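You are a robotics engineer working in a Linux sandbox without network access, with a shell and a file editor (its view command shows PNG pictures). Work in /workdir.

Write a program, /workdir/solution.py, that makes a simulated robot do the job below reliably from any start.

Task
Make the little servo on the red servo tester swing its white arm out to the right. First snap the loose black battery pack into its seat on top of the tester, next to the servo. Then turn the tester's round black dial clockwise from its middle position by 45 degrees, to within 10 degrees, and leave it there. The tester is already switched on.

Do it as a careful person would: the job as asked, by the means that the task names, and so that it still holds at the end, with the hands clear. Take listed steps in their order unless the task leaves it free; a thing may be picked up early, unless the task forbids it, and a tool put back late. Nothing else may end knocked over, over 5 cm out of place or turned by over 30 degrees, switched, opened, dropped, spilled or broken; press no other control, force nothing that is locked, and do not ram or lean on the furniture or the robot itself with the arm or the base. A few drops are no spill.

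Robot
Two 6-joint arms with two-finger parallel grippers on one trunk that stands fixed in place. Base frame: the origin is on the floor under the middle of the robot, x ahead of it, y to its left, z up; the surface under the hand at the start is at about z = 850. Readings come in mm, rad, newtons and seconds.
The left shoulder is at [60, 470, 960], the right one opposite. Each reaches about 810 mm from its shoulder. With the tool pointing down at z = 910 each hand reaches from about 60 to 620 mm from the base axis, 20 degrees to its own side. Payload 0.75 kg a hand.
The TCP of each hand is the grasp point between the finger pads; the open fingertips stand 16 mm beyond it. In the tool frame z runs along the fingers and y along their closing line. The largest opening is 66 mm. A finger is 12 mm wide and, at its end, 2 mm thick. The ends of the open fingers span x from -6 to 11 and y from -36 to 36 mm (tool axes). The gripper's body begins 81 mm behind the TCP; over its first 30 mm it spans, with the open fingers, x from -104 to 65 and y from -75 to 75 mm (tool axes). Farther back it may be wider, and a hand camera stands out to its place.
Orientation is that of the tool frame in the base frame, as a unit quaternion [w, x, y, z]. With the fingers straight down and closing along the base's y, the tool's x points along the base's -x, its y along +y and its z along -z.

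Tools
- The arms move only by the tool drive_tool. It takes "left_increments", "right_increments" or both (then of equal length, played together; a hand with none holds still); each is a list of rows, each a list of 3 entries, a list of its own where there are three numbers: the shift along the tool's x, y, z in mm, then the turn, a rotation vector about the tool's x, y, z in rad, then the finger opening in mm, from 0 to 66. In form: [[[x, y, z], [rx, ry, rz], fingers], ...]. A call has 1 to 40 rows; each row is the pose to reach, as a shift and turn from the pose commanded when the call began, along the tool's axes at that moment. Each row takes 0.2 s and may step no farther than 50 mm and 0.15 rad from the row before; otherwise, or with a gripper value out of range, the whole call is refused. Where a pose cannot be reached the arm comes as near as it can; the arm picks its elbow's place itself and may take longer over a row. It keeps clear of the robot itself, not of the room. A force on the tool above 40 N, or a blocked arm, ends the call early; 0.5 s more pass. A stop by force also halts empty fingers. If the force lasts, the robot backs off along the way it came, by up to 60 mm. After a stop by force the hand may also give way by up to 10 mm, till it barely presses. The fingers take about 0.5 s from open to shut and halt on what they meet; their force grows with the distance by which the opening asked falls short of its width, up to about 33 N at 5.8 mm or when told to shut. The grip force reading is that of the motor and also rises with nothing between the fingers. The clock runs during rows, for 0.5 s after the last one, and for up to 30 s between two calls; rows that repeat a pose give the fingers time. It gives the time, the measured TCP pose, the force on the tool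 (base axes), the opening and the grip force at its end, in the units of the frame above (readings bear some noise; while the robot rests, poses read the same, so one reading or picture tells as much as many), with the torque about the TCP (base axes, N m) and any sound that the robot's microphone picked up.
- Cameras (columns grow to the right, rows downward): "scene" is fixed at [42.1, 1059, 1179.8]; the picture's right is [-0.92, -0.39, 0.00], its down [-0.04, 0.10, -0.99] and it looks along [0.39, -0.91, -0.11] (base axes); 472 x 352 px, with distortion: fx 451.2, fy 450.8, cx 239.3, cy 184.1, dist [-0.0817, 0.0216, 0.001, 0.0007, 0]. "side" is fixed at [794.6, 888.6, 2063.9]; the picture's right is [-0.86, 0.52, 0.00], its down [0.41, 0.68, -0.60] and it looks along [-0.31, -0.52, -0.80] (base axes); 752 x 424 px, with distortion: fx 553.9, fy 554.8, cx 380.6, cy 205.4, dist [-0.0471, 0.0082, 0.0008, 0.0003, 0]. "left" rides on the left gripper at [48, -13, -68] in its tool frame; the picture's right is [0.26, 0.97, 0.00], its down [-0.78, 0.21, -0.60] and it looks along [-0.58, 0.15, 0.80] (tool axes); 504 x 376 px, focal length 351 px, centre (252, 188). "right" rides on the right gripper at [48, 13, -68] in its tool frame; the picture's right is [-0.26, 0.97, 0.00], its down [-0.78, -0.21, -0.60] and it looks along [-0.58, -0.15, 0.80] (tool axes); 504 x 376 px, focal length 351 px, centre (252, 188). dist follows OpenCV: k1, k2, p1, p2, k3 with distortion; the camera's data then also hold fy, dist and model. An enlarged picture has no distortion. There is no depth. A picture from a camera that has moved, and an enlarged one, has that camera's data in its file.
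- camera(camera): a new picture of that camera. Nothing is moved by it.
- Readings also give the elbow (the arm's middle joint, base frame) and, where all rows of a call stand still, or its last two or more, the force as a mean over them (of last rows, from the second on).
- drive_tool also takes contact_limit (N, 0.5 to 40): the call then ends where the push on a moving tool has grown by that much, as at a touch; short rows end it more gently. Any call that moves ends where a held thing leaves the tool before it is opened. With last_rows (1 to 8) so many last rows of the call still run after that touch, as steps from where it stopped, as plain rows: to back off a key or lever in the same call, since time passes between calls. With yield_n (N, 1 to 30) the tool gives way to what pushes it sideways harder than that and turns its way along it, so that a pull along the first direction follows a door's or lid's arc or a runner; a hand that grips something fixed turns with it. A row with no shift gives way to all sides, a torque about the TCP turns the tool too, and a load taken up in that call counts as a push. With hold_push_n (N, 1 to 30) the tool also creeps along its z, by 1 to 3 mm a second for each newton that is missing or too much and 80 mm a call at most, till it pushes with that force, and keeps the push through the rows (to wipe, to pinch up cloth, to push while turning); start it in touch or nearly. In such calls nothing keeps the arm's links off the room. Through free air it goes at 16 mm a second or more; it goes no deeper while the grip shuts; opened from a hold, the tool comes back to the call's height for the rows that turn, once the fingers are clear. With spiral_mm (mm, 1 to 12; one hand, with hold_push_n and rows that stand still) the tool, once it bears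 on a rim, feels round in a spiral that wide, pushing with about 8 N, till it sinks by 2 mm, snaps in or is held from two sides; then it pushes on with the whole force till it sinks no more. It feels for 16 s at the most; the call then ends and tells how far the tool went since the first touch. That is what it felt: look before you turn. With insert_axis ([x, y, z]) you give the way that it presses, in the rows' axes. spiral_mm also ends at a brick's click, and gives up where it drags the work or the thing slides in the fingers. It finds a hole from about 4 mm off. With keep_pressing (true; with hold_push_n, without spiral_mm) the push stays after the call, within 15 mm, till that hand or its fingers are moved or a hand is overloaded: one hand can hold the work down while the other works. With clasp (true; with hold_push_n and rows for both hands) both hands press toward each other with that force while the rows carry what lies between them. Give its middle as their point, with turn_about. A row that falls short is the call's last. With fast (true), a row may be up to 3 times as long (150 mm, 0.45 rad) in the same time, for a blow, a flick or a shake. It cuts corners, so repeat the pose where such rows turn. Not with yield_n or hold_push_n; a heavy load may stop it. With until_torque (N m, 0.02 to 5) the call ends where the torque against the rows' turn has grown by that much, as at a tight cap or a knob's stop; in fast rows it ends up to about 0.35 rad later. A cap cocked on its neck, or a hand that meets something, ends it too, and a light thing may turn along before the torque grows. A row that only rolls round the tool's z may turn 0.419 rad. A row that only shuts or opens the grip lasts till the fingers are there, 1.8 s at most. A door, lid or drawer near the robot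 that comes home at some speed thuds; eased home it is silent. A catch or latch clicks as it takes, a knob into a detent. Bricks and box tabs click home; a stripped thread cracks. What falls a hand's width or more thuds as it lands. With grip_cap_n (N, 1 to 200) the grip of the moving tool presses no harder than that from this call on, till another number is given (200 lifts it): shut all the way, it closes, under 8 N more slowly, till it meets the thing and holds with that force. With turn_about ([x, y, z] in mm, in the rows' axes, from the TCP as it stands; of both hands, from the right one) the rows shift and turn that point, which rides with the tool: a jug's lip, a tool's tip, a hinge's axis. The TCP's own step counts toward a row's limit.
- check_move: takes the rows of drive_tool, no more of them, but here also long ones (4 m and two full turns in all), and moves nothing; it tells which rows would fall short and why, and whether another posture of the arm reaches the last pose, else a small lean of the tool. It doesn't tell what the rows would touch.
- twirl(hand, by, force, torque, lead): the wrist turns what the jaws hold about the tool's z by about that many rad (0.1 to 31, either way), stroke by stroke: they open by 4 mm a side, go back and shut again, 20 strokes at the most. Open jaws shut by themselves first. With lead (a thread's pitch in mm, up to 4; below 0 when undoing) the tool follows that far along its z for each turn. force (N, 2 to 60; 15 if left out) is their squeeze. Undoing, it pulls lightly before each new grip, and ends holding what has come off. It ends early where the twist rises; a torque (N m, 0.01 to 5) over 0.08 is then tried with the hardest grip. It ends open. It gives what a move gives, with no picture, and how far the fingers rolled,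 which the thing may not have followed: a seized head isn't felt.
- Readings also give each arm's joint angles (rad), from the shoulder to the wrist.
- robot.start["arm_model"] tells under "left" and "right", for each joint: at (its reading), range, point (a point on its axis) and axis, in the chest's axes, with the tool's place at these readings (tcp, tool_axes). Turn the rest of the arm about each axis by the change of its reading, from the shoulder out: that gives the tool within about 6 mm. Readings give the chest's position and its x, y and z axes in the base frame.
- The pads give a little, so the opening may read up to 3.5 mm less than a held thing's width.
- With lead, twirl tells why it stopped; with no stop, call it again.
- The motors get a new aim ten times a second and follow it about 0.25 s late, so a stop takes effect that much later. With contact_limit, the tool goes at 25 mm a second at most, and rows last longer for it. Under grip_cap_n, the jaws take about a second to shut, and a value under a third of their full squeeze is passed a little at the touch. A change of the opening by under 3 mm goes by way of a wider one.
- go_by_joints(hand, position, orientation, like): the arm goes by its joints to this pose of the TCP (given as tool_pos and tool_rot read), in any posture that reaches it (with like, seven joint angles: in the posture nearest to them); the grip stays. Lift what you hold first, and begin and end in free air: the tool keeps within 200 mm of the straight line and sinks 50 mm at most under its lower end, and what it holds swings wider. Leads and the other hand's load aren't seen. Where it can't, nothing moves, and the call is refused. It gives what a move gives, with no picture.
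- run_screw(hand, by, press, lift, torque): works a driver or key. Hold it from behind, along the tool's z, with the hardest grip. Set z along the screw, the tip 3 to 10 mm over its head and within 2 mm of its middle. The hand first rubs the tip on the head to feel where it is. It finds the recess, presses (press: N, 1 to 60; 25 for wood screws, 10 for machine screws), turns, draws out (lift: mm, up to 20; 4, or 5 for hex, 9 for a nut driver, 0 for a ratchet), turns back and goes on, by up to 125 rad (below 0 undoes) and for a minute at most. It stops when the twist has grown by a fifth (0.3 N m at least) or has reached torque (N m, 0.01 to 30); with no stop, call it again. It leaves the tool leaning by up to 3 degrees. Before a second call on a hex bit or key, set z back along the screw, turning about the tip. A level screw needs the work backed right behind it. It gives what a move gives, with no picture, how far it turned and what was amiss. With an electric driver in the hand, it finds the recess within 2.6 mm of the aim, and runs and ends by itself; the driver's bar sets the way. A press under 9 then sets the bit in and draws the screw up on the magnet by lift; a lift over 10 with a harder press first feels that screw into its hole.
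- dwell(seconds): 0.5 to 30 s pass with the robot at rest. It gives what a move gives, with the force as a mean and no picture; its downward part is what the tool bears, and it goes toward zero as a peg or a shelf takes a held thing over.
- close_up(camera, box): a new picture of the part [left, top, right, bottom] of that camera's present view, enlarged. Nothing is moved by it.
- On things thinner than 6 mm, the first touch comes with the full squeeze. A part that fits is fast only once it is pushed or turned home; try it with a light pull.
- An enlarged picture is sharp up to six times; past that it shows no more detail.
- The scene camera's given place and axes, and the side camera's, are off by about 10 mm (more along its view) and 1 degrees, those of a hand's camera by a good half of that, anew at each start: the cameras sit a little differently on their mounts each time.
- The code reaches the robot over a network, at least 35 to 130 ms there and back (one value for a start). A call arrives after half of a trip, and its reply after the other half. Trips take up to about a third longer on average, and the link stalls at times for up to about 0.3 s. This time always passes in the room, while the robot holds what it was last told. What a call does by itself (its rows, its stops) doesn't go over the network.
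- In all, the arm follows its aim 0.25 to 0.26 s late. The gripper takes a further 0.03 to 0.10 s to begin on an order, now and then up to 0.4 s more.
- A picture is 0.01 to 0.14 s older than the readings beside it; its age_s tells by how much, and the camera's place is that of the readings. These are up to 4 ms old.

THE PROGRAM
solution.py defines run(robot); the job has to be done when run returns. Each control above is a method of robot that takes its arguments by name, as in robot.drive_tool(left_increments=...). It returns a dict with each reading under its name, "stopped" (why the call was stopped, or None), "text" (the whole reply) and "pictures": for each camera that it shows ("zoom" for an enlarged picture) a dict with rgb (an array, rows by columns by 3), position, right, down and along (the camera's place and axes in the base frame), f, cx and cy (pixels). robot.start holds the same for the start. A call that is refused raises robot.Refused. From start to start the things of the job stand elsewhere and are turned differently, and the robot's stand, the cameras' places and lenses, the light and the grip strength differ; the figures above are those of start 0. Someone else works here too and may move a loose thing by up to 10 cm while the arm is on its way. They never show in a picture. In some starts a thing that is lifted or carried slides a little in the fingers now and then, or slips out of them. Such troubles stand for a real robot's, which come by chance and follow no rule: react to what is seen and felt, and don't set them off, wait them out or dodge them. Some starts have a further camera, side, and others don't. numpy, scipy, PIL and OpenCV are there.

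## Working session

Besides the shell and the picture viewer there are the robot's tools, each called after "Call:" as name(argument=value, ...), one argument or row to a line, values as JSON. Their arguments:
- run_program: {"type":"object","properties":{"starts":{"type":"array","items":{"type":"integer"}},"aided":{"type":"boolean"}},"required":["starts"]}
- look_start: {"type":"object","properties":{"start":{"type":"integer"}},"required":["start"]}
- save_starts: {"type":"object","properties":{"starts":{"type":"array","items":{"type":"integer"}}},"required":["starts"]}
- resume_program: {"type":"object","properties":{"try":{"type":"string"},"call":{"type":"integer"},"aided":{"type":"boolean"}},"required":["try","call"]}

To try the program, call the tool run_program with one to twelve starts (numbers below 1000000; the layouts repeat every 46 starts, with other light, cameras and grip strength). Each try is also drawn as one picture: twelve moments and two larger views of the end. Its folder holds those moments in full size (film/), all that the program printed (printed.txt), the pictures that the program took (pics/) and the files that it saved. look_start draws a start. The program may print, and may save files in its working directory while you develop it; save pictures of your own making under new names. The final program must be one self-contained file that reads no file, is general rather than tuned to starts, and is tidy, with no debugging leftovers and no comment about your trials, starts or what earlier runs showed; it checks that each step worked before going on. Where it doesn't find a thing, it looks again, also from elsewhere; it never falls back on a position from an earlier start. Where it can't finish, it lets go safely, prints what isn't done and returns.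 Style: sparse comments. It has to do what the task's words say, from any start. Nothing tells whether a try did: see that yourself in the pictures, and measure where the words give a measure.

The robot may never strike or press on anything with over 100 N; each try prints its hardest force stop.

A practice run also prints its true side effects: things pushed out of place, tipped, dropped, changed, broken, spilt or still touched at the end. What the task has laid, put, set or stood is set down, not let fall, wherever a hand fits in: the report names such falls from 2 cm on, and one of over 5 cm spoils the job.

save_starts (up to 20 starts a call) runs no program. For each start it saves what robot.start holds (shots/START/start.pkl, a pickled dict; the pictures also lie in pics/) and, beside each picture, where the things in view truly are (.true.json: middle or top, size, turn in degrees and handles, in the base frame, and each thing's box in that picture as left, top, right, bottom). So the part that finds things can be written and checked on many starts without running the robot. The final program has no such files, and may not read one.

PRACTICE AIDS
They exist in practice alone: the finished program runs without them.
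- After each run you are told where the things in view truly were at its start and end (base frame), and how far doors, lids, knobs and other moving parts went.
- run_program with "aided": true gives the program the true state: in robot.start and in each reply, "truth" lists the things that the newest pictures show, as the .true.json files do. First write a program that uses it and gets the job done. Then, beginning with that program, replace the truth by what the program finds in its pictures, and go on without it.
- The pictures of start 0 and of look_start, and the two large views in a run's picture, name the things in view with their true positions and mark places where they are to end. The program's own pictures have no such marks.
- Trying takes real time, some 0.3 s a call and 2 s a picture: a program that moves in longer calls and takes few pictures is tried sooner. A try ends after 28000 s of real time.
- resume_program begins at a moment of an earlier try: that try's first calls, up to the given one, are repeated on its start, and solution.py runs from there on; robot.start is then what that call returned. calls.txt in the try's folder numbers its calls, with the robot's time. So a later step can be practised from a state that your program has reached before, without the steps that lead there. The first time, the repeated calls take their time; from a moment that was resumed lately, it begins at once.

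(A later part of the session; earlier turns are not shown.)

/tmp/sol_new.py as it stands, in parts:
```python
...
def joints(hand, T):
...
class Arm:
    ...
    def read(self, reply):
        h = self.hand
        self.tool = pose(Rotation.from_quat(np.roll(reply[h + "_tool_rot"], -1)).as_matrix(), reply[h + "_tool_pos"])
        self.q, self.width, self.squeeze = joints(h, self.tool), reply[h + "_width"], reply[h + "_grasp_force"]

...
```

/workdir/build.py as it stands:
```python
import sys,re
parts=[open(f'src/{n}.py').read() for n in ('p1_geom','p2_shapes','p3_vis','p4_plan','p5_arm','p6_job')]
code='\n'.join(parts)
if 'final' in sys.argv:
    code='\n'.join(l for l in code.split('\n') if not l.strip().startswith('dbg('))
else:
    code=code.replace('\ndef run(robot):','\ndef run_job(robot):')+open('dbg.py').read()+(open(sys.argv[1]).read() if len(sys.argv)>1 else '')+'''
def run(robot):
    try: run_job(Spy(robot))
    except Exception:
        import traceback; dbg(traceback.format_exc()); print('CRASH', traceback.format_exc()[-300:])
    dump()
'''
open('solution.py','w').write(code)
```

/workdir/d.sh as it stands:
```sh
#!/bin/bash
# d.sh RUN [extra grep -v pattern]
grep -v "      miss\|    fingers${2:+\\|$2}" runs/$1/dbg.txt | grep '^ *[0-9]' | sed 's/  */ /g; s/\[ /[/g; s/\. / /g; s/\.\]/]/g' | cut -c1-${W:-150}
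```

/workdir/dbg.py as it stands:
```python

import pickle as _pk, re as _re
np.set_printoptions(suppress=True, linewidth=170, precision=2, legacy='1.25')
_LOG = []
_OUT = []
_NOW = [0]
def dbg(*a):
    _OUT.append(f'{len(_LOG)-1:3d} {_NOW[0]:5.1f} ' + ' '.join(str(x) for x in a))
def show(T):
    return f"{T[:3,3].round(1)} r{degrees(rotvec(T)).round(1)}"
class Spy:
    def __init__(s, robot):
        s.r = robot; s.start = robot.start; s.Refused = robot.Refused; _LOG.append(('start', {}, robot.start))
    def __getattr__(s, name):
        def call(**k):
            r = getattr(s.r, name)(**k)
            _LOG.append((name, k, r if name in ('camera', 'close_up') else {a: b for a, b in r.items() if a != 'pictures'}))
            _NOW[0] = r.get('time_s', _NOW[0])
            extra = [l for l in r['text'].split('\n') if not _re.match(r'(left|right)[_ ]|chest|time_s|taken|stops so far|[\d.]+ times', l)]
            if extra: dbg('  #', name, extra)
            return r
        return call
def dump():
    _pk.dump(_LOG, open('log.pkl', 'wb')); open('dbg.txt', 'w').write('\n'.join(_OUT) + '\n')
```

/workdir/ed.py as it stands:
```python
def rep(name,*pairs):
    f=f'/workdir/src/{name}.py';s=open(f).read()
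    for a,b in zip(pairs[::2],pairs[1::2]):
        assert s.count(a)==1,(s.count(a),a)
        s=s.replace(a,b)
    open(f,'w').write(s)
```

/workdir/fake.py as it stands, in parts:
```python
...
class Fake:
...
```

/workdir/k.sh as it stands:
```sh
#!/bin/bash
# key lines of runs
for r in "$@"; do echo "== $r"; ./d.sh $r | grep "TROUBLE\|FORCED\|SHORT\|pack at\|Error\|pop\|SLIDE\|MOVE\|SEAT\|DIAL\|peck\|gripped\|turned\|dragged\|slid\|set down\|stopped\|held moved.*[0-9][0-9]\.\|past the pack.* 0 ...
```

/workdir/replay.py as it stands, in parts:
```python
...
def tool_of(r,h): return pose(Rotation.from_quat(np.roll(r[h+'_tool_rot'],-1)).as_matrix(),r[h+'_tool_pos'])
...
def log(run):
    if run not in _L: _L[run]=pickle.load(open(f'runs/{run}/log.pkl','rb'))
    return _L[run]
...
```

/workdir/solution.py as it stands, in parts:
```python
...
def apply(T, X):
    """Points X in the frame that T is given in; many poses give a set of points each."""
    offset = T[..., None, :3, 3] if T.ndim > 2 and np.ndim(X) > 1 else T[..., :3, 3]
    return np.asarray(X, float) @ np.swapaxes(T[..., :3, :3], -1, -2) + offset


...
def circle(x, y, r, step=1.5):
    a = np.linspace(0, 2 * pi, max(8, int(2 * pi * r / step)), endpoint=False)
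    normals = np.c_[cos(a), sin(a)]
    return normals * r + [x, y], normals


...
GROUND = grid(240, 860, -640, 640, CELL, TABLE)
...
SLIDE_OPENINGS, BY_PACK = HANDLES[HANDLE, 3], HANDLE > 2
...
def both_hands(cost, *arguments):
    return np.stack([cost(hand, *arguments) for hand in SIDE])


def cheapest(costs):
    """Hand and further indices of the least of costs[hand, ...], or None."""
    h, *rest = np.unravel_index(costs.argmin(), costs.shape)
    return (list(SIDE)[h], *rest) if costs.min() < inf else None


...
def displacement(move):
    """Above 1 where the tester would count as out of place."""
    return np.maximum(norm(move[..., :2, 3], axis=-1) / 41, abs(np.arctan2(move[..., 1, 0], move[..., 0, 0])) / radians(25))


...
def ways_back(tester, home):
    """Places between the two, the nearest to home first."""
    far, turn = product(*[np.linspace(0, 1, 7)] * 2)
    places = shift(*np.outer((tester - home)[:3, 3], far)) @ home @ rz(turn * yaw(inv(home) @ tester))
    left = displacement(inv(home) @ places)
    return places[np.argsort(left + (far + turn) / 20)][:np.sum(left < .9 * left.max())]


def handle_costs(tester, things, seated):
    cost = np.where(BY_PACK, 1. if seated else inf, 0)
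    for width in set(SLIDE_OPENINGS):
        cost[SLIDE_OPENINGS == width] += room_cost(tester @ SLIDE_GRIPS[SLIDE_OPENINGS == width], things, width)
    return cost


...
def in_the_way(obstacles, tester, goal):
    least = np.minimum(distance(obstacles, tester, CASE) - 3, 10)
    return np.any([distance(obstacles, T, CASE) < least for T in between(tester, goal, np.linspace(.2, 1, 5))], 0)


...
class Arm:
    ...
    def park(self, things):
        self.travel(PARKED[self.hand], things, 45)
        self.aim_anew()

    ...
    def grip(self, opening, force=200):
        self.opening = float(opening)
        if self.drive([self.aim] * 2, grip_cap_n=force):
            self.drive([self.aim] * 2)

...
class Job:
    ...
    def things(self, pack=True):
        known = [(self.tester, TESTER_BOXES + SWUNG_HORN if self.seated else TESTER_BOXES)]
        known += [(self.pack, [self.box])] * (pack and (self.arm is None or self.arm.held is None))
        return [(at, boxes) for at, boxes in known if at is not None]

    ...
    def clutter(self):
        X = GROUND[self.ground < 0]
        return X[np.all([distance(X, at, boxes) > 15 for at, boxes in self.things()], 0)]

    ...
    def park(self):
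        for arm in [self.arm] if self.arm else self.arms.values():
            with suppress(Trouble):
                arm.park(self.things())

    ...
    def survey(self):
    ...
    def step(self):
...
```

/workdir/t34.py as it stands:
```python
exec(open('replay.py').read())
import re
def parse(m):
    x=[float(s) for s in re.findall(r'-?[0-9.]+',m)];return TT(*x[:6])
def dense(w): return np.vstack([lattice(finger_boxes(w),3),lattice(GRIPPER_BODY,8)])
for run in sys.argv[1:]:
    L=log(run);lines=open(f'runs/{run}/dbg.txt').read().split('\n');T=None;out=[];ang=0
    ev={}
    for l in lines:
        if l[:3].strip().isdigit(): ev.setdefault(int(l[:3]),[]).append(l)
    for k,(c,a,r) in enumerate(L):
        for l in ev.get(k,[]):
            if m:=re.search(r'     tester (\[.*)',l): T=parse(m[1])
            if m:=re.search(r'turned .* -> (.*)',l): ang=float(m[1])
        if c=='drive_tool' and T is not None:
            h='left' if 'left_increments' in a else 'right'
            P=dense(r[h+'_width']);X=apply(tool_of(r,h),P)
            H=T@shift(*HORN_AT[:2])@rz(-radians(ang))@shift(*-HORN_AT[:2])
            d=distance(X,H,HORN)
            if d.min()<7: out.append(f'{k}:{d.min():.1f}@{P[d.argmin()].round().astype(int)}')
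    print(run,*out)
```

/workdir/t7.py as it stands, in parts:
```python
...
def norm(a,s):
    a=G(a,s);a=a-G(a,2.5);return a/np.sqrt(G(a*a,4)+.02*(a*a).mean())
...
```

```bash
cd /workdir && cat replay.py && cat > t39.py <<'E'
exec(open('replay.py').read())
for run,a,b in (('025_start127',72,84),('025_start127',130,140),('025_start112',122,128),('022_start16',0,0),('024_start81',0,0)):
    L=log(run)
    if not b:
        ks=[k for k,(c,_,r) in enumerate(L) if 'pop' in str(r.get('heard'))]
        rng=[j for k in ks for j in range(k-3,k+4)]
    else: rng=range(a,b)
    print(run)
    for k in rng:
        c,a_,r=L[k]
        if c!='drive_tool': continue
        h='left' if 'left_increments' in a_ else 'right'
        T=tool_of(r,h)
        print(k,len(a_[h+'_increments']),T[:3,3].round(1),'F',np.round(r[h+'_contact_force']),'w',r[h+'_width'],r.get('heard'),'q',joints(h,T).round(3))
E
python3 t39.py
```

```text
# helpers to look at logged pictures with the present vision code
import pickle,json,glob,sys
from mont import mont
exec(''.join(open(f).read() for f in ('src/p1_geom.py','dbg.py','src/p2_shapes.py','src/p3_vis.py')))
def tool_of(r,h): return pose(Rotation.from_quat(np.roll(r[h+'_tool_rot'],-1)).as_matrix(),r[h+'_tool_pos'])
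_L={}
def log(run):
    if run not in _L: _L[run]=pickle.load(open(f'runs/{run}/log.pkl','rb'))
    return _L[run]
def getview(run,k):
    L=log(run);c,a,r=L[k];h=a['camera']
    last=[x[2] for x in L[:k] if 'left_tool_pos' in x[2]][-1];tool=tool_of(last,h)
    p=r['pictures'][h if c=='camera' else 'zoom']
    ims=[];v0=None
    for j,(c2,a2,r2) in enumerate(L):
        if j==0 or c2=='camera' and a2['camera']==h and len(ims)<3:
            ims.append(blur(np.log(np.float32(r2['pictures'][h]['rgb']).sum(2)+20),1))
    s=L[0][2];t0=tool_of(s,h);v0=View(s['pictures'][h],camera_pose(s['pictures'][h],apply(t0,CAMERA_AT[h])),[])
    o=fingers_offset(v0,t0,np.mean(ims,0))
    return View(p,camera_pose(p,apply(tool,CAMERA_AT[h]-o)),[(tool,finger_boxes(last[h+'_width']))]),tool
def overlay(v,model,T,sc=2,name=''):
    im=cv2.resize(np.uint8(255*(v.rgb/255)**.6),None,fx=sc,fy=sc,interpolation=cv2.INTER_CUBIC)
    X,n,at,found=find_edges(model,v,T,2);uv=v.project(X,T);m=(uv*n).sum(1)-at
    for p,f,e in zip(uv,found,m): cv2.circle(im,tuple(int(c) for c in (p+.5)*sc),2,(0,255,0) if f and abs(e)<.8 else (255,255,0) if f else (0,128,255),-1)
    cv2.putText(im,name,(5,20),0,.6,(255,255,0),2)
    return im
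def pic(v,name=''):
    im=np.uint8(255*(v.rgb/255)**.6);cv2.putText(im,name,(5,20),0,.6,(255,255,0),2);return im
def TT(x,y,z,*r): return pose(Rotation.from_rotvec(radians(r)).as_matrix(),[x,y,z])
025_start127
73 2 [621.2 231.  931. ] F [-26.   4.  -2.] w 60.1 None q [0.16 0.88 0.83 0.84 1.35 1.67]
74 8 [619.2 222.  902.7] F [ 3. -0.  5.] w 60.1 None q [0.18 0.89 0.9  0.86 1.27 1.6 ]
75 2 [619.1 222.  899. ] F [14. -0.  6.] w 47.6 None q [0.17 0.9  0.91 0.88 1.26 1.59]
76 5 [611.3 220.1 898.8] F [26. -3. -4.] w 47.6 pop q [0.19 0.8  1.09 0.91 1.12 1.59]
77 13 [611.2 220.6 899.2] F [-14.   2.  -2.] w 47.6 snap q [0.19 0.8  1.1  0.9  1.12 1.59]
78 6 [600.4 215.3 899.5] F [22. -3. -4.] w 47.6 None q [0.21 0.72 1.24 0.93 1.   1.6 ]
79 6 [589.2 207.6 899.6] F [21. -2. -5.] w 47.6 None q [0.24 0.65 1.36 0.96 0.89 1.63]
80 6 [578.2 200.4 899.8] F [21. -2. -6.] w 47.5 None q [0.28 0.6  1.46 0.98 0.78 1.66]
81 6 [565.8 193.2 899.9] F [19. -2. -6.] w 47.5 None q [0.32 0.54 1.56 1.01 0.66 1.7 ]
82 6 [554.8 186.5 900.7] F [17. -2. -4.] w 47.5 None q [0.36 0.49 1.63 1.   0.57 1.77]
83 1 [554.5 186.5 900.5] F [ 2. -1. -0.] w 47.5 None q [0.36 0.49 1.63 1.01 0.56 1.77]
025_start127
130 2 [548.2 191.1 935.2] F [ 2. -1.  6.] w 59.6 None q [0.39 0.48 1.41 0.51 0.86 2.27]
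131 8 [553.3 184.7 905.9] F [-10.   5.   1.] w 59.6 None q [0.41 0.55 1.4  0.48 0.82 2.3 ]
132 2 [553.4 183.1 905.7] F [1. 0. 4.] w 47.7 None q [0.41 0.55 1.39 0.47 0.82 2.3 ]
133 6 [564.  188.2 904.4] F [-18.   5.   0.] w 47.7 pop q [0.38 0.6  1.31 0.52 0.9  2.18]
134 13 [564.2 188.1 904.6] F [2. 0. 4.] w 47.7 snap q [0.37 0.6  1.32 0.52 0.9  2.17]
135 6 [575.7 194.6 904.6] F [-22.   7.  -0.] w 47.7 None q [0.34 0.65 1.22 0.55 1.   2.06]
136 6 [587.1 200.3 904. ] F [-23.   7.   0.] w 47.7 None q [0.31 0.72 1.11 0.57 1.09 1.96]
137 6 [598.5 207.1 903.6] F [-26.   6.   0.] w 47.4 None q [0.28 0.8  0.96 0.57 1.22 1.88]
138 6 [609.9 212.6 903.4] F [-29.   6.  -0.] w 47.4 None q [0.26 0.89 0.79 0.58 1.34 1.82]
139 1 [609.9 213.3 904.2] F [-4.  2. -2.] w 47.4 None q [0.26 0.89 0.78 0.58 1.34 1.82]
025_start112
122 2 [534.1 -58.1 949.7] F [-7.  5.  3.] w 60.0 None q [0.72 0.83 0.96 0.9  0.57 2.05]
123 8 [538.8 -61.5 918.7] F [-18.  16.   2.] w 60.0 None q [0.73 0.89 0.93 0.85 0.54 2.08]
124 2 [538.1 -63.3 919.6] F [-17.  12.   4.] w 47.5 None q [0.73 0.89 0.93 0.85 0.53 2.07]
125 5 [540.8 -63.3 919.9] F [-23.  17.   4.] w 47.5 None q [0.73 0.91 0.9  0.85 0.56 2.07]
126 6 [545.3 -62.7 919.9] F [-21.  11.   4.] w 47.5 None q [0.72 0.93 0.86 0.85 0.58 2.07]
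127 1 [545.8 -62.8 920.3] F [ 8. -7. -1.] w 47.5 None q [0.72 0.93 0.86 0.84 0.58 2.08]
022_start16
161 2 [482.3  36.  933.3] F [ 18. -16.  -0.] w 59.9 None q [0.72 0.66 1.06 0.28 1.03 2.63]
162 8 [487.2  29.8 900.9] F [ 1. -0.  4.] w 59.9 None q [0.77 0.7  1.1  0.14 0.91 2.71]
163 2 [486.7  29.8 899.1] F [-16.  14.   0.] w 49.5 None q [0.76 0.71 1.1  0.14 0.93 2.71]
164 8 [476.1  30.3 901.5] F [ 16. -12.  -3.] w 49.3 pop q [0.81 0.66 1.19 0.01 0.86 3.02]
165 13 [473.2  28.8 899.3] F [-3.  2. -1.] w 48.5 None q [0.81 0.66 1.19 0.02 0.86 3.01]
166 1 [473.3  28.9 899.3] F [ 1.  0. -2.] w 48.5 None q [0.81 0.66 1.19 0.02 0.86 3.01]
167 2 [473.3  28.8 899.4] F [ 3. -2.  0.] w 62.6 None q [0.81 0.66 1.18 0.02 0.86 3.01]
024_start81
118 2 [615.8 222.2 899.5] F [10.  1.  6.] w 47.7 None q [0.2  0.86 0.93 0.77 1.23 1.64]
119 6 [604.3 223.8 900.1] F [24. -4. -5.] w 47.7 None q [0.21 0.74 1.14 0.79 1.07 1.67]
120 6 [592.3 224.  900.3] F [21. -3. -5.] w 47.7 None q [0.23 0.65 1.32 0.81 0.92 1.72]
121 6 [581.3 223.9 900.6] F [21. -4. -5.] w 47.7 pop q [0.26 0.57 1.46 0.83 0.78 1.77]
122 13 [581.4 224.1 900.1] F [ 2. -0. -1.] w 47.7 snap q [0.26 0.57 1.46 0.83 0.78 1.77]
123 6 [568.5 222.4 900.9] F [17. -4. -6.] w 47.7 None q [0.3  0.5  1.58 0.82 0.64 1.88]
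124 1 [568.4 222.4 900.7] F [ 4. -1. -3.] w 47.7 None q [0.3  0.5  1.58 0.82 0.64 1.88]
```

```bash
cd /workdir && cp -r src old/src_025 && python3 - <<'E'
from ed import rep
rep('p6_job','''        arm.grip(0, 20)
''','''        arm.grip(0, 7 if BY_PACK[k] else 20)
''')
E
python3 build.py && grep -n "BY_PACK\[k\] else 20" solution.py
```

```text
1407:        arm.grip(0, 7 if BY_PACK[k] else 20)
```

Call:
run_program(
  starts=[173,219,108,110,107,109],
)

```text
start 173: the program ran to its end; ended at 385 s after 193 calls; force stops 0; side effects: servo horn was changed; picture: runs/026_start173/film.png
truly, at the start (base frame, mm): servo tester middle [644.0, 176.0, 884.0], turned 90.0 degrees; servo angle dial middle [668.0, 138.0, 889.0], turned to -0.0 degrees (shut -90.0, open 90.0); battery pack middle [450.0, 0.0, 865.0], turned -90.0 degrees; jumper wire middle [506.0, 278.0, 852.0], turned 50.0 degrees; servo horn middle [610.0, 148.0, 921.0], turned to -0.0 degrees (shut -92.0, open 92.0); practice board middle [570.0, 340.0, 858.0], turned -86.0 degrees; jumper wire middle [529.0, 401.0, 852.0], turned -55.0 degrees
truly, at the end (base frame, mm): servo tester middle [638.0, 178.0, 884.0], turned 93.0 degrees; servo angle dial middle [664.0, 141.0, 889.0], turned to 46.6 degrees (shut -90.0, open 90.0); alcohol dispenser dish middle [550.0, 550.0, 950.0], slid to -0.0 (shut 0.0, open 7.0); flux brush middle [538.0, 475.0, 866.0], turned -32.0 degrees; alcohol dispenser middle [550.0, 550.0, 894.0], turned -90.0 degrees; jumper wire middle [506.0, 278.0, 852.0], turned 50.0 degrees; practice board middle [570.0, 340.0, 858.0], turned -86.0 degrees; three-way terminal block middle [628.0, 365.0, 857.0], turned -62.0 degrees
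truly, parts that move: servo angle dial turns from -90 (shut) to 90 (open) degrees: -0 at the start, -2 to 46.7 on the way, 46.6 at the end; servo horn turns from -92 (shut) to 92 (open) degrees: -0 at the start, -1.4 to 46.3 on the way, 46.3 at the end; alcohol dispenser dish slides from 0 (shut) to 7 (open) mm: -0 at the start, -0 to -0 on the way, -0 at the end; servo tester switch turns from -12 (shut) to 12 (open) degrees: 12 at the start, 12 to 12 on the way, 12 at the end; sweep button slides from 0 (shut) to 3 (open) mm: -0 at the start, -0 to -0 on the way, -0 at the end; soldering station switch turns from -12 (shut) to 12 (open) degrees: -12 at the start, -12 to -12 on the way, -12 at the end; fourth-lowest-row far-left drawer slides from 0 (shut) to 118 (open) mm: 0 at the start, 0 to 0 on the way, 0 at the end; second-lowest-row far-left drawer slides from 0 (shut) to 118 (open) mm: 0 at the start, 0 to 0 on the way, 0 at the end
Setback: no way to slide the tester
Setback: the pack has come loose
Done.

start 219: the program ran to its end; ended at 306 s after 153 calls; force stops 0; side effects: none; picture: runs/026_start219/film.png
truly, at the start (base frame, mm): servo tester middle [644.0, 176.0, 884.0], turned 90.0 degrees; servo angle dial middle [668.0, 138.0, 889.0], turned to -0.0 degrees (shut -90.0, open 90.0); jumper wire middle [506.0, 278.0, 852.0], turned 50.0 degrees; practice board middle [570.0, 340.0, 858.0], turned -86.0 degrees; jumper wire middle [528.0, 402.0, 852.0], turned -55.0 degrees; battery pack middle [450.0, 0.0, 865.0], turned -90.0 degrees; servo horn middle [610.0, 148.0, 921.0], turned to -0.0 degrees (shut -92.0, open 92.0); flux brush middle [538.0, 475.0, 866.0], turned -32.0 degrees; jumper wire middle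 [569.0, 429.0, 852.0], turned -15.0 degrees; alcohol dispenser dish middle [550.0, 550.0, 950.0], slid to -0.0 (shut 0.0, open 7.0); three-way terminal block middle [628.0, 365.0, 857.0], turned -62.0 degrees; sweep button middle [672.0, 218.0, 883.0], slid to -0.0 (shut 0.0, open 3.0); alcohol dispenser middle [550.0, 550.0, 894.0], turned -90.0 degrees; servo tester switch middle [672.0, 182.0, 882.0], turned to 12.0 degrees (shut -12.0, open 12.0); tied wire coil middle [695.0, 468.0, 855.0], turned -50.0 degrees; soldering iron cord middle [722.0, 470.0, 859.0]
truly, at the end (base frame, mm): servo tester middle [641.0, 177.0, 884.0], turned 93.0 degrees; servo angle dial middle [667.0, 140.0, 889.0], turned to 47.3 degrees (shut -90.0, open 90.0); alcohol dispenser dish middle [550.0, 550.0, 950.0], slid to -0.0 (shut 0.0, open 7.0); flux brush middle [538.0, 475.0, 866.0], turned -32.0 degrees; alcohol dispenser middle [550.0, 550.0, 894.0], turned -90.0 degrees; jumper wire middle [506.0, 278.0, 852.0], turned 50.0 degrees; practice board middle [570.0, 340.0, 858.0], turned -86.0 degrees; printed block middle [555.0, 672.0, 863.0], turned -66.0 degrees; three-way terminal block middle [628.0, 365.0, 857.0], turned -62.0 degrees
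truly, parts that move: servo angle dial turns from -90 (shut) to 90 (open) degrees: -0 at the start, -0.8 to 47.3 on the way, 47.3 at the end; servo horn turns from -92 (shut) to 92 (open) degrees: -0 at the start, -0.6 to 47.1 on the way, 47.1 at the end; alcohol dispenser dish slides from 0 (shut) to 7 (open) mm: -0 at the start, -0 to -0 on the way, -0 at the end; sweep button slides from 0 (shut) to 3 (open) mm: -0 at the start, -0 to -0 on the way, -0 at the end; servo tester switch turns from -12 (shut) to 12 (open) degrees: 12 at the start, 12 to 12 on the way, 12 at the end; gears drawer slides from 0 (shut) to 118 (open) mm: 0 at the start, 0 to 0 on the way, 0 at the end; terminals drawer slides from 0 (shut) to 118 (open) mm: 0 at the start, 0 to 0 on the way, 0 at the end; relays drawer slides from 0 (shut) to 118 (open) mm: 0 at the start, 0 to 0 on the way, 0 at the end
Setback: no way to slide the tester
Done.

start 108: the program ran to its end; ended at 247 s after 105 calls; force stops 0; side effects: none; picture: runs/026_start108/film.png
truly, at the start (base frame, mm): servo tester middle [532.0, 6.0, 884.0], turned 122.0 degrees; servo angle dial middle [572.0, -14.0, 889.0], turned to -0.0 degrees (shut -90.0, open 90.0); battery pack middle [450.0, -150.0, 865.0], turned -90.0 degrees; servo horn middle [518.0, -36.0, 921.0], turned to -0.0 degrees (shut -92.0, open 92.0); sweep button middle [534.0, 56.0, 883.0], slid to -0.0 (shut 0.0, open 3.0); jumper wire middle [506.0, 128.0, 852.0], turned 50.0 degrees; servo tester switch middle [553.0, 26.0, 882.0], turned to 12.0 degrees (shut -12.0, open 12.0); jumper wire middle [529.0, 251.0, 852.0], turned -55.0 degrees; practice board middle [570.0, 190.0, 858.0], turned -86.0 degrees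; flux brush middle [538.0, 325.0, 866.0], turned -32.0 degrees; jumper wire middle [569.0, 279.0, 852.0], turned -15.0 degrees; alcohol dispenser dish middle [550.0, 400.0, 950.0], slid to -0.0 (shut 0.0, open 7.0); three-way terminal block middle [628.0, 215.0, 857.0], turned -62.0 degrees
truly, at the end (base frame, mm): servo tester middle [529.0, 5.0, 884.0], turned 120.0 degrees; servo angle dial middle [569.0, -16.0, 889.0], turned to 46.5 degrees (shut -90.0, open 90.0); alcohol dispenser dish middle [550.0, 400.0, 950.0], slid to -0.0 (shut 0.0, open 7.0); alcohol dispenser middle [550.0, 400.0, 894.0], turned -90.0 degrees; printed block middle [555.0, 522.0, 863.0], turned -66.0 degrees; flux brush middle [538.0, 325.0, 866.0], turned -32.0 degrees; jumper wire middle [529.0, 251.0, 852.0], turned -55.0 degrees; jumper wire middle [569.0, 279.0, 852.0], turned -15.0 degrees
truly, parts that move: servo angle dial turns from -90 (shut) to 90 (open) degrees: -0 at the start, -1.9 to 46.5 on the way, 46.5 at the end; servo horn turns from -92 (shut) to 92 (open) degrees: -0 at the start, -1.4 to 46.2 on the way, 46.2 at the end; sweep button slides from 0 (shut) to 3 (open) mm: -0 at the start, -0 to -0 on the way, -0 at the end; servo tester switch turns from -12 (shut) to 12 (open) degrees: 12 at the start, 12 to 12 on the way, 12 at the end; alcohol dispenser dish slides from 0 (shut) to 7 (open) mm: -0 at the start, -0 to -0 on the way, -0 at the end
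Done.

start 110: the program ran to its end; ended at 225 s after 87 calls; force stops 0; side effects: none; picture: runs/026_start110/film.png
truly, at the start (base frame, mm): servo tester middle [544.0, -58.0, 884.0], turned 174.0 degrees; servo angle dial middle [584.0, -38.0, 889.0], turned to -0.0 degrees (shut -90.0, open 90.0); sweep button middle [505.0, -26.0, 883.0], slid to -0.0 (shut 0.0, open 3.0); battery pack middle [500.0, -200.0, 865.0], turned -90.0 degrees; servo tester switch middle [541.0, -30.0, 882.0], turned to 12.0 degrees (shut -12.0, open 12.0); servo horn middle [568.0, -94.0, 921.0], turned to -0.0 degrees (shut -92.0, open 92.0); jumper wire middle [556.0, 78.0, 852.0], turned 50.0 degrees; jumper wire middle [578.0, 202.0, 852.0], turned -55.0 degrees; practice board middle [620.0, 140.0, 858.0], turned -86.0 degrees; flux brush middle [588.0, 275.0, 866.0], turned -32.0 degrees; jumper wire middle [619.0, 229.0, 852.0], turned -15.0 degrees; alcohol dispenser dish middle [600.0, 350.0, 950.0], slid to -0.0 (shut 0.0, open 7.0)
truly, at the end (base frame, mm): servo tester middle [542.0, -56.0, 884.0], turned 175.0 degrees; servo angle dial middle [582.0, -35.0, 889.0], turned to 46.4 degrees (shut -90.0, open 90.0); alcohol dispenser dish middle [600.0, 350.0, 950.0], slid to -0.0 (shut 0.0, open 7.0); alcohol dispenser middle [600.0, 350.0, 894.0], turned -90.0 degrees; vise crank middle [590.0, 583.0, 886.0], turned to 0.0 degrees (shut 0.0, open 3960.0); printed block middle [605.0, 472.0, 863.0], turned -66.0 degrees; flux brush middle [588.0, 275.0, 866.0], turned -32.0 degrees
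truly, parts that move: servo angle dial turns from -90 (shut) to 90 (open) degrees: -0 at the start, -0 to 46.4 on the way, 46.4 at the end; sweep button slides from 0 (shut) to 3 (open) mm: -0 at the start, -0 to -0 on the way, -0 at the end; servo tester switch turns from -12 (shut) to 12 (open) degrees: 12 at the start, 12 to 12 on the way, 12 at the end; servo horn turns from -92 (shut) to 92 (open) degrees: -0 at the start, -0 to 46.1 on the way, 46.1 at the end; alcohol dispenser dish slides from 0 (shut) to 7 (open) mm: -0 at the start, -0 to -0 on the way, -0 at the end; vise crank turns from 0 (shut) to 3960 (open) degrees: 0 at the start, 0 to 0 on the way, 0 at the end
Done.

start 107: the program ran to its end; ended at 325 s after 160 calls; force stops 0; side effects: none; picture: runs/026_start107/film.png
truly, at the start (base frame, mm): servo tester middle [627.0, -69.0, 884.0], turned 67.0 degrees; servo angle dial middle [634.0, -113.0, 889.0], turned to -0.0 degrees (shut -90.0, open 90.0); battery pack middle [450.0, -250.0, 865.0], turned -90.0 degrees; jumper wire middle [506.0, 28.0, 852.0], turned 50.0 degrees; jumper wire middle [529.0, 151.0, 852.0], turned -55.0 degrees; practice board middle [570.0, 90.0, 858.0], turned -86.0 degrees; flux brush middle [538.0, 225.0, 866.0], turned -32.0 degrees; servo horn middle [585.0, -82.0, 921.0], turned to -0.0 degrees (shut -92.0, open 92.0); alcohol dispenser dish middle [550.0, 300.0, 950.0], slid to -0.0 (shut 0.0, open 7.0); jumper wire middle [569.0, 179.0, 852.0], turned -15.0 degrees; alcohol dispenser middle [550.0, 300.0, 894.0], turned -90.0 degrees; three-way terminal block middle [628.0, 115.0, 857.0], turned -62.0 degrees; servo tester switch middle [655.0, -74.0, 882.0], turned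 to 12.0 degrees (shut -12.0, open 12.0); sweep button middle [669.0, -41.0, 883.0], slid to -0.0 (shut 0.0, open 3.0)
truly, at the end (base frame, mm): servo tester middle [622.0, -66.0, 884.0], turned 67.0 degrees; servo angle dial middle [629.0, -111.0, 889.0], turned to 45.2 degrees (shut -90.0, open 90.0); alcohol dispenser dish middle [550.0, 300.0, 950.0], slid to -0.0 (shut 0.0, open 7.0); vise crank middle [540.0, 533.0, 886.0], turned to 0.0 degrees (shut 0.0, open 3960.0); printed block middle [555.0, 422.0, 863.0], turned -66.0 degrees; alcohol dispenser middle [550.0, 300.0, 894.0], turned -90.0 degrees; scrap cup middle [550.0, 670.0, 880.0], turned -90.0 degrees; vise jaw middle [630.0, 535.0, 885.0], slid to 0.0 (shut 0.0, open 44.0); flux brush middle [538.0, 225.0, 866.0], turned -32.0 degrees
truly, parts that move: servo angle dial turns from -90 (shut) to 90 (open) degrees: -0 at the start, -0 to 45.6 on the way, 45.2 at the end; servo horn turns from -92 (shut) to 92 (open) degrees: -0 at the start, -0 to 45.2 on the way, 45.2 at the end; alcohol dispenser dish slides from 0 (shut) to 7 (open) mm: -0 at the start, -0 to -0 on the way, -0 at the end; servo tester switch turns from -12 (shut) to 12 (open) degrees: 12 at the start, 12 to 12 on the way, 12 at the end; sweep button slides from 0 (shut) to 3 (open) mm: -0 at the start, -0 to -0 on the way, -0 at the end; vise crank turns from 0 (shut) to 3960 (open) degrees: 0 at the start, 0 to 0 on the way, 0 at the end; vise jaw slides from 0 (shut) to 44 (open) mm: 0 at the start, 0 to 0 on the way, 0 at the end; third-lowest-row far-left drawer slides from 0 (shut) to 118 (open) mm: 0 at the start, 0 to 0 on the way, 0 at the end
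Setback: the pack slipped out of the fingers
Done.

start 109: the program ran to its end; ended at 183 s after 87 calls; force stops 3, the hardest at 40 N; side effects: none; picture: runs/026_start109/film.png
truly, at the start (base frame, mm): servo tester middle [651.0, 163.0, 884.0], turned -8.0 degrees; servo angle dial middle [610.0, 144.0, 889.0], turned to -0.0 degrees (shut -90.0, open 90.0); jumper wire middle [506.0, 278.0, 852.0], turned 50.0 degrees; battery pack middle [450.0, 0.0, 865.0], turned -90.0 degrees; servo horn middle [628.0, 200.0, 921.0], turned to -0.0 degrees (shut -92.0, open 92.0); practice board middle [570.0, 340.0, 858.0], turned -86.0 degrees; jumper wire middle [529.0, 401.0, 852.0], turned -55.0 degrees; servo tester switch middle [653.0, 134.0, 882.0], turned to 12.0 degrees (shut -12.0, open 12.0); jumper wire middle [569.0, 429.0, 852.0], turned -15.0 degrees; flux brush middle [538.0, 475.0, 866.0], turned -32.0 degrees; three-way terminal block middle [628.0, 365.0, 857.0], turned -62.0 degrees; sweep button middle [689.0, 130.0, 883.0], slid to -0.0 (shut 0.0, open 3.0); alcohol dispenser dish middle [550.0, 550.0, 950.0], slid to -0.0 (shut 0.0, open 7.0); alcohol dispenser middle [550.0, 550.0, 894.0], turned -90.0 degrees
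truly, at the end (base frame, mm): servo tester middle [626.0, 181.0, 884.0], turned -9.0 degrees; servo angle dial middle [585.0, 163.0, 889.0], turned to 46.1 degrees (shut -90.0, open 90.0); alcohol dispenser dish middle [550.0, 550.0, 950.0], slid to -0.0 (shut 0.0, open 7.0); flux brush middle [538.0, 475.0, 866.0], turned -32.0 degrees; alcohol dispenser middle [550.0, 550.0, 894.0], turned -90.0 degrees; jumper wire middle [506.0, 278.0, 852.0], turned 50.0 degrees; practice board middle [570.0, 340.0, 858.0], turned -86.0 degrees; printed block middle [555.0, 672.0, 863.0], turned -66.0 degrees; three-way terminal block middle [628.0, 365.0, 857.0], turned -62.0 degrees
truly, parts that move: servo angle dial turns from -90 (shut) to 90 (open) degrees: -0 at the start, -0.6 to 46.2 on the way, 46.1 at the end; servo horn turns from -92 (shut) to 92 (open) degrees: -0 at the start, -0 to 45.9 on the way, 45.9 at the end; servo tester switch turns from -12 (shut) to 12 (open) degrees: 12 at the start, 12 to 12 on the way, 12 at the end; sweep button slides from 0 (shut) to 3 (open) mm: -0 at the start, -0 to -0 on the way, -0 at the end; alcohol dispenser dish slides from 0 (shut) to 7 (open) mm: -0 at the start, -0 to -0 on the way, -0 at the end; gears drawer slides from 0 (shut) to 118 (open) mm: 0 at the start, 0 to 0 on the way, 0 at the end; fifth-lowest-row third-from-left drawer slides from 0 (shut) to 118 (open) mm: 0 at the start, 0 to 0 on the way, 0 at the end; soldering station switch turns from -12 (shut) to 12 (open) degrees: -12 at the start, -12 to -12 on the way, -12 at the end
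Done.
```

```bash
cd /workdir && ./k.sh 026_start173 026_start219 026_start108 026_start107; W=140 ./d.sh 026_start173 "tester \|label\|boxes\|mark" | sed -n '/^ *6[0-9] /,$p' | head -90
```

```text
== 026_start173
11 pack at [451.4 3.6 865 ] r[0 0 -89.6] up|11 MOVE PACK right 18 [460 0 865] r[0 0 0] False|18 gripped 43.3 32.7 off [-1.4 -0.7 -0.2]|25 set down [-2 -1.9 2.1]|36 pack at [456 -20.1 865 ] r[0 0 3.5] up|36 SEAT ('left', 40) 0.1|51 gripped 43.7 32.4 off [1 0.2 -0.6]|59 peck [0 0] [0.4 0.3 3.9] r[0.2 -0.1 0.2] -> [0.4 1.1 4.8] r[0.4 -0.1 0.4] False|64 peck [-1.2 -1.2] [-1.5 -1.2 3.9] r[0 -0.2 0.2] -> [-0.4 0.4 -0.9] r[0.7 -0.4 0.7] True|72 SLIDE ('left', 397) [-18 50.8 0 ]|80 gripped servo 47.9 6.3|86 slid [-3.8 -4.1 0.6]|91 dragged [-10.9 45.7 0 ]|95 DIAL ('left', 3, 454) -46|103 gripped dial 22.9 9.4 off [1.1 -0.2 0.3]|104 turned -34 -> 33.1|112 DIAL ('left', 3, 454) -16|120 gripped dial 22.7 9.6 off [2.4 -0.4 0.3]|121 turned -17 -> 46.4|129 TROUBLE no way to slide the tester|133 SLIDE ('left', 395) [-11.5 -45.6 0 ]|140 gripped servo 47.9 8.3|141 'heard: pop']|142 TROUBLE the pack has come loose|151 pack at [561.1 181 895 ] r[0 0 119.4] up|151 MOVE PACK left 40 [460 160 865] r[0 0 135] False|158 gripped 43.6 32.9 off [-0.1 0.1 0.2]|161 set down [86.6 56.9 6 ]|169 SLIDE ('left', 396) [-0.8 -44.7 0 ]|177 gripped servo 48.2 7.7|182 slid [6.4 4.7 2.5]|187 dragged [-5.5 4.9 0 ]|
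== 026_start219
11 pack at [454 3.9 865 ] r[0 0 -88.8] up|11 MOVE PACK right 18 [460 0 865] r[0 0 0] False|18 gripped 43.5 32.7 off [-1.8 1.1 0.6]|25 set down [-3.4 0 2.1]|36 pack at [456 -19 865] r[0 0 3.7] up|36 SEAT ('left', 40) 0.1|51 gripped 43.7 32.2 off [0.9 0.4 -1.2]|59 peck [0 0] [-0.5 0.1 5.9] r[0.1 -0 0.1] -> [-0.3 0.9 -0.2] r[0.7 -0 0.2] True|67 SLIDE ('left', 397) [-17.2 51 0 ]|75 gripped servo 47.8 6.9|77 'heard: pop']|82 slid [-4.6 -3.7 2.4]|87 dragged [-10.6 45.5 0 ]|91 DIAL ('left', 3, 454) -45|99 gripped dial 22.7 10.0 off [2.8 -0.1 0.1]|100 turned -34 -> 33.2|108 DIAL ('left', 3, 454) -16|116 gripped dial 22.7 9.6 off [2.4 0.2 0.7]|117 turned -18 -> 46.2|125 TROUBLE no way to slide the tester|129 SLIDE ('left', 395) [-14.2 -44.5 -0 ]|136 gripped servo 48.1 7.6|137 'heard: pop']|142 slid [-2.6 1 4 ]|147 dragged [-4.9 -5 0 ]|
== 026_start108
11 pack at [455.5 -164.3 865 ] r[0 0 -86.7] up|11 MOVE PACK right 29 [460 -160 865] r[0 0 180] False|19 gripped 47.9 20.8 off [0.3 2.1 -0.3]|26 set down [-2.8 0.8 1.6]|35 pack at [455.5 -161.5 865 ] r[-0 -0 -179] up|35 SEAT ('right', 41) 0.6|50 gripped 43.2 21.0 off [-0.9 0.6 0.7]|56 past the pack [0 0 0] r[-0 -0 0] 0.0 0|59 peck [0 0] [0.3 1 2.5] r[0.4 0 0.1] -> [1 1.5 -0 ] r[0.8 0 0.1] True|67 DIAL ('left', 2, 454) -45|77 gripped dial 23.2 10.3 off [1.5 -0.7 0.3]|78 turned -29 -> 28.6|86 DIAL ('left', 2, 454) -22|94 gripped dial 22.9 12.5 off [1.3 -0.5 -0.1]|95 turned -23 -> 46.3|
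== 026_start107
11 pack at [455.7 -259.2 865 ] r[0 0 -88.1] up|11 SLIDE ('right', 35) [-0.7 53.8 0 ]|19 gripped servo 19.9 18.7|20 slid [-2.7 6.9 -1.4]|25 dragged [-3.6 44.7 0 ]|30 pack at [448.6 -255.7 865 ] r[0 0 -87] up|30 MOVE PACK right 7 [380 -120 865] r[0 0 0] False|37 gripped 47.2 29.6 off [-0 2.2 2.9]|40 'stopped in row 17 (right hand): the held thing left the tool; the commanded pose is now the measured one']|41 TROUBLE the pack slipped out of the fingers|50 pack at [411 -163.2 865 ] r[0 0 -32.3] up|50 MOVE PACK right 7 [380 -120 865] r[0 0 0] False|57 gripped 47.4 29.8 off [1 0.9 0 ]|63 set down [-1.3 1 -0.5]|72 pack at [381.6 -131.8 865 ] r[0 0 -0.7] up|72 SEAT ('left', 43) 2.1|89 gripped 43.3 30.4 off [-0.1 -0.6 -1.1]|97 peck [0 0] [-0.2 0 5.2] r[0.2 -0.1 0.3] -> [0 0.5 -0.6] r[0.9 0.5 0.7] True|105 DIAL ('right', 5, 58) -45|115 gripped dial 23.6 11.4 off [1.8 1 1.2]|116 turned -34 -> 33.3|124 DIAL ('right', 1, 33) -10|132 gripped dial 23.3 11.3 off [2 0 1]|133 turned -12 -> 46.2|141 SLIDE ('right', 35) [4.9 -44.5 0 ]|148 gripped servo 19.7 18.8|149 slid [0.8 -5.3 4.9]|154 dragged [2.2 3.6 -0 ]|
 61 147.2 held moved [0.1 -0.1 -0 ] r[-0.3 0 0.1]
 61 147.2 past the pack [-1.3 -1.6 0 ] r[0 0 0.1] 0.72 34
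 64 154.2 # drive_tool ['heard: snap']
 64 154.2 peck [-1.2 -1.2] [-1.5 -1.2 3.9] r[0 -0.2 0.2] -> [-0.4 0.4 -0.9] r[0.7 -0.4 0.7] True
 71 162.5 in seat [-0.8 1.6 -3.2] r[5.4 3.8 -0.4]
 72 162.5 dial 0.1
 72 162.5 SLIDE ('left', 397) [-18 50.8 0 ] r[-0 -0 28]
 75 180.3 close left 80 397 2.2 jump [3 -2.5 3.9] r[2.3 0.4 2 ] q [0.17 0.8 0.78 0.72 1.43 1.72]
 77 182.9 close left 30 397 2.5 jump [0.6 -0.2 -0.4] r[-0 -0.2 0.4] q [0.19 0.85 0.82 0.74 1.35 1.71]
 80 188.8 gripped servo 47.9 6.3
 86 199.5 slid [-3.8 -4.1 0.6] r[0.3 -0.5 -0.4]
 91 205.5 dragged [-10.9 45.7 0 ] r[-0 0 27.6]
 94 210.7 in seat [-0.3 0.4 1.4] r[-3.8 0.7 1 ]
 95 210.7 dial -0.6
 95 210.7 DIAL ('left', 3, 454) -46
 97 215.0 close left 80 454 6.0 jump [-1.6 6.3 6.5] r[1.9 2.9 0.5] q [0.4 0.62 1.1 0.49 0.82 2.39]
 99 217.8 close left 44 454 5.2 jump [2.1 -0.5 -0.9] r[0.4 -0 0.1] q [0.4 0.67 1.12 0.59 0.75 2.31]
100 217.8 dial 0.0
103 224.8 gripped dial 22.9 9.4 off [1.1 -0.2 0.3] r[0.1 0.2 0 ]
104 228.0 turned -34 -> 33.1
111 237.5 in seat [0 -0.6 -1.7] r[-3.8 0.2 1.1]
112 237.5 dial 29.5
112 237.5 DIAL ('left', 3, 454) -16
114 242.0 close left 80 453 1.8 jump [-4 4.7 5.9] r[1.8 3 0.6] q [0.42 0.65 1 0.35 0.95 2.53]
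116 244.5 close left 44 453 1.5 jump [2 -0.3 -0.3] r[0.3 -0.2 -0 ] q [0.42 0.69 1.03 0.43 0.85 2.48]
117 244.5 dial 29.1
120 251.9 gripped dial 22.7 9.6 off [2.4 -0.4 0.3] r[0.1 0.4 0.2]
121 253.9 turned -17 -> 46.4
128 263.1 in seat [-0.1 -0.7 -1.7] r[-4 0.3 1.1]
129 263.1 dial 46.9
129 263.1 TROUBLE no way to slide the tester
129 263.1 None
132 267.8 in seat [-0.1 -0.4 -1.3] r[-4 0.4 1.2]
133 267.8 dial 46.6
133 267.8 SLIDE ('left', 395) [-11.5 -45.6 0 ] r[0 0 -27.6]
135 273.4 close left 80 395 1.6 jump [-0.4 -1.5 6.9] r[4.2 2.2 0.6] q [0.42 0.4 1.38 0.35 0.94 2.42]
137 276.1 close left 30 395 1.9 jump [2.5 -1.8 -1.5] r[-0.3 -0.8 0.1] q [0.4 0.47 1.42 0.48 0.86 2.32]
140 281.9 gripped servo 47.9 8.3
141 283.7 # drive_tool ['heard: pop']
142 286.9 TROUBLE the pack has come loose
142 286.9 None
151 300.3 pack at [561.1 181 895 ] r[0 0 119.4] up
151 300.3 MOVE PACK left 40 [460 160 865] r[0 0 135] False
153 312.7 close left 80 40 0.1 jump [-6.6 3 0.3] r[2.7 6.9 -1.4] q [0.68 0.68 0.86 -0.38 1.44 -1.93]
155 315.4 close left 30 40 0.0 jump [3.3 1.1 0.8] r[-3.3 -0.4 0.6] q [0.65 0.62 1.14 -0.31 1.14 -1.87]
158 320.6 # drive_tool ['heard: snap']
158 320.6 gripped 43.6 32.9 off [-0.1 0.1 0.2] r[-0.2 -0.2 -0.2]
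159 320.6 held moved [-1.4 0.4 0.3] r[-0.8 0 -0.2]
160 320.6 held moved [0 -0 -0] r[-0 0 -0]
161 324.9 set down [86.6 56.9 6 ] r[-12.3 0.5 12.6]
168 334.3 in seat [-2 2.1 -4.3] r[5.8 6.4 -1 ]
169 334.3 dial 46.3
169 334.3 SLIDE ('left', 396) [-0.8 -44.7 0 ] r[-0 0 -23.3]
172 347.9 close left 80 396 1.7 jump [1.6 -3.8 6.6] r[4 1.6 2.5] q [0.35 0.4 1.43 0.53 0.89 2.16]
174 350.7 close left 30 396 1.8 jump [1.8 -1 -1.8] r[0.5 -2.5 0.3] q [0.35 0.49 1.44 0.63 0.83 2.13]
177 356.1 gripped servo 48.2 7.7
182 365.0 slid [6.4 4.7 2.5] r[-0.3 -0.2 1.1]
187 371.0 dragged [-5.5 4.9 0 ] r[0 -0 1.1]
190 375.1 in seat [-1.6 -0.1 -3.8] r[-4.2 3.6 -1.7]
191 375.1 dial 46.6
```

```bash
cd /workdir && python3 t34.py 026_start173 026_start219 026_start108; cat fake.py; cat t16.py; cat ed.py
```

```text
026_start173 66:5.7@[-16  52 -24] 98:5.5@[-4 38 16] 102:0.6@[  7  41 -24] 115:6.9@[-4 38 16] 119:1.0@[  4  41 -24] 123:6.7@[ 18  37 -14] 154:-0.1@[ 1 44  3] 156:2.7@[ 1 41  3] 157:-2.7@[ -2  52 -27] 158:2.4@[  4  44 -24] 161:1.7@[  4  44 -24] 162:2.1@[  4  44 -24] 163:-3.1@[  4  52 -24]
026_start219 61:4.6@[ -7  57 -35] 94:4.9@[-4 38 16] 98:0.8@[  7  41 -24] 111:5.5@[-4 38 16] 115:0.6@[  4  41 -24] 116:6.7@[  7  34 -24] 119:5.8@[ 18  37 -14]
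026_start108 72:5.6@[-4 38 16] 76:0.7@[  7  41 -24] 89:5.0@[-4 38 16] 93:0.9@[  4  41 -24]
import pickle
class Fake:
    class Refused(Exception): pass
    def __init__(s,run,upto=10**9):
        s.L=pickle.load(open(f'runs/{run}/log.pkl','rb'));s.k=0;s.start=s.L[0][2];s.upto=upto
    def __getattr__(s,name):
        def call(**k):
            s.k+=1
            if s.k>s.upto or s.k>=len(s.L): raise StopIteration
            assert s.L[s.k][0]==name,(s.k,name,s.L[s.k][0])
            return s.L[s.k][2]
        return call
import json,glob,time,sys
from solution import *
def layout(i):
    T={}
    for f in glob.glob(f'shots/{i}/pics/*.true.json'):
        for t in json.load(open(f))['things']: T[t['name']]=t
    f=lambda t,z:shift(*t['centre'][:2],z)@rz(radians(t['yaw']))
    return f(T['servo tester'],880),f(T['battery pack'],865),T
def plan(i,T,B,ty):
    t0=time.time();home=T;out=[]
    clutter=np.array([[506+d*.64,ty-62+d*.77,850] for d in (-22,0,24)]+[[570+a,ty+b,850] for a in(-25,0,25) for b in(-35,0,35)]+[[538,ty+135,850],[528,ty+62,850]])
    if not seat_in_reach(T,14):
        room=handle_costs(T,[(T,TESTER_BOXES),(B,[PACK_BOX])],False);obst=np.vstack([clutter,apply(B,lattice([PACK_BOX],20))])
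        for n,goal in enumerate(itertools.islice(nearer_places(T,home,False,24),300)):
            best=cheapest(room+both_hands(slide_costs,T,inv(T)@goal,6))
            if best and not in_the_way(obst,T,goal).any(): break
        else: print(i,'NO DRAG',T[:2,3],degrees(yaw(T)));return
        k=best[1];out.append(f'drag {best[0]} side{HANDLE[k]} askew{degrees(ASKEW[k]):.0f} lean{degrees(HANDLE_LEAN[k]):.0f} n{n} {(goal-T)[:2,3]} {degrees(wrap(yaw(goal)-yaw(T))):.0f}');T=goal
    wishes=both_hands(seat_costs,T,14);things=[(T,TESTER_BOXES)]
    P=lambda B:grasp_room(B,things)+both_hands(arm_cost,B@GRASPS,14)
    if not cheapest(P(B)+wishes):
        free=(norm(SPOTS[:,None]-clutter,axis=-1).min(1)>55)&(distance(SPOTS,T,CASE)>65)
        r=plan_set_down(SPOTS[free],15,B,P(B),GRASPS,wishes,things,27)
        if r is None: print(i,'NO SET');return
        out.append(f'move {r[0]} {r[2][:2,3]} {degrees(yaw(r[2])):.0f}');B=r[2]
    h,k=cheapest(P(B)+wishes);out.append(f'seat {h} {degrees(LEANS[k]):.0f} {(P(B)+wishes).min():.1f}')
    if not dial_in_reach(T,14):
        room=handle_costs(T,[(T,TESTER_BOXES+SWUNG_HORN),(T@SEATED,[PACK_BOX])],True)
        for n,goal in enumerate(itertools.islice(nearer_places(T,home,True,24),300)):
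            best=cheapest(room+both_hands(slide_costs,T,inv(T)@goal,6))
            if best and not in_the_way(clutter,T,goal).any(): break
        else: print(i,'NO DRAG2',T[:2,3],degrees(yaw(T)));return
        k=best[1];out.append(f'DRAG2 {best[0]} side{HANDLE[k]} askew{degrees(ASKEW[k]):.0f} lean{degrees(HANDLE_LEAN[k]):.0f} n{n} {(goal-T)[:2,3]} {degrees(wrap(yaw(goal)-yaw(T))):.0f}');T=goal
    c=both_hands(stroke_costs,T,radians(-45),14);h,n,k=cheapest(c);out.append(f'dial {h} {5*(n+1)} lean{degrees(lean_of(DIAL_GRIPS[k])):.0f} {c.min():.1f}')
    if displacement(inv(home)@T)>1:
        room=handle_costs(T,[(T,TESTER_BOXES+SWUNG_HORN),(T@SEATED,[PACK_BOX])],True)
        out.append('BACK '+str(next(((b[0],int(HANDLE[b[1]]),round(float(displacement(inv(home)@g)),2)) for g in ways_back(T,home) if (b:=cheapest(room+both_hands(slide_costs,T,inv(T)@g,6)))),None)))
    print(i,' | '.join(out),f'{time.time()-t0:.1f}s',flush=True)
if __name__=='__main__':
  for i in map(int,sys.argv[1:]) if sys.argv[1:] else range(36):
    T,B,W=layout(i);plan(i,T,B,W['practice board']['centre'][1] if 'practice board' in W else T[1,3]+170)
def rep(name,*pairs):
    f=f'/workdir/src/{name}.py';s=open(f).read()
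    for a,b in zip(pairs[::2],pairs[1::2]):
        assert s.count(a)==1,(s.count(a),a)
        s=s.replace(a,b)
    open(f,'w').write(s)
```

```bash
cd /workdir && cat > t40.py <<'E'
import sys
from solution import *
from fake import Fake
run,upto=sys.argv[1],int(sys.argv[2])
job=Job(Fake(run,upto));job.park()
try:
    while True:
        job.survey()
        if job.link.robot.k>=upto: break
        job.step()
except StopIteration: pass
home=job.tester@inv(job.dragged)
X=job.clutter();Y=apply(inv(job.tester),X)
near=norm(Y[:,:2],axis=1)<170
im=np.full((400,400,3),255,np.uint8)
P=lambda X:tuple(int(v) for v in (200-(X[1]-job.tester[1,3]),200-(X[0]-job.tester[0,3])))
for x in GROUND[job.ground>0]: cv2.circle(im,P(x),1,(200,255,200),-1)
for x in X: cv2.circle(im,P(x),2,(0,0,0),-1)
for T,c in ((job.tester,(0,0,255)),(home,(255,0,0))):
    cv2.polylines(im,[np.array([P(x) for x in apply(T,[[-68,-55,0],[68,-55,0],[68,55,0],[-68,55,0]])])],True,c)
cv2.imwrite('v/a.png',cv2.resize(im,None,fx=1.5,fy=1.5))
room=handle_costs(job.tester,job.things(),True)
for g in ways_back(job.tester,home)[:40:3]:
    print(round(float(displacement(inv(home)@g)),2),cheapest(room+both_hands(slide_costs,job.tester,inv(job.tester)@g,7)),in_the_way(X,job.tester,g).sum())
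E
python3 t40.py 026_start173 129
```

```text
0.0 ('left', 395) 3
0.19 ('left', 394) 3
0.38 ('left', 394) 3
0.55 ('left', 394) 3
0.57 ('left', 394) 3
0.57 ('left', 394) 3
0.74 ('left', 394) 3
0.76 ('left', 394) 3
0.76 ('left', 394) 3
0.92 ('left', 394) 3
0.96 ('left', 394) 3
0.96 ('left', 394) 3
```

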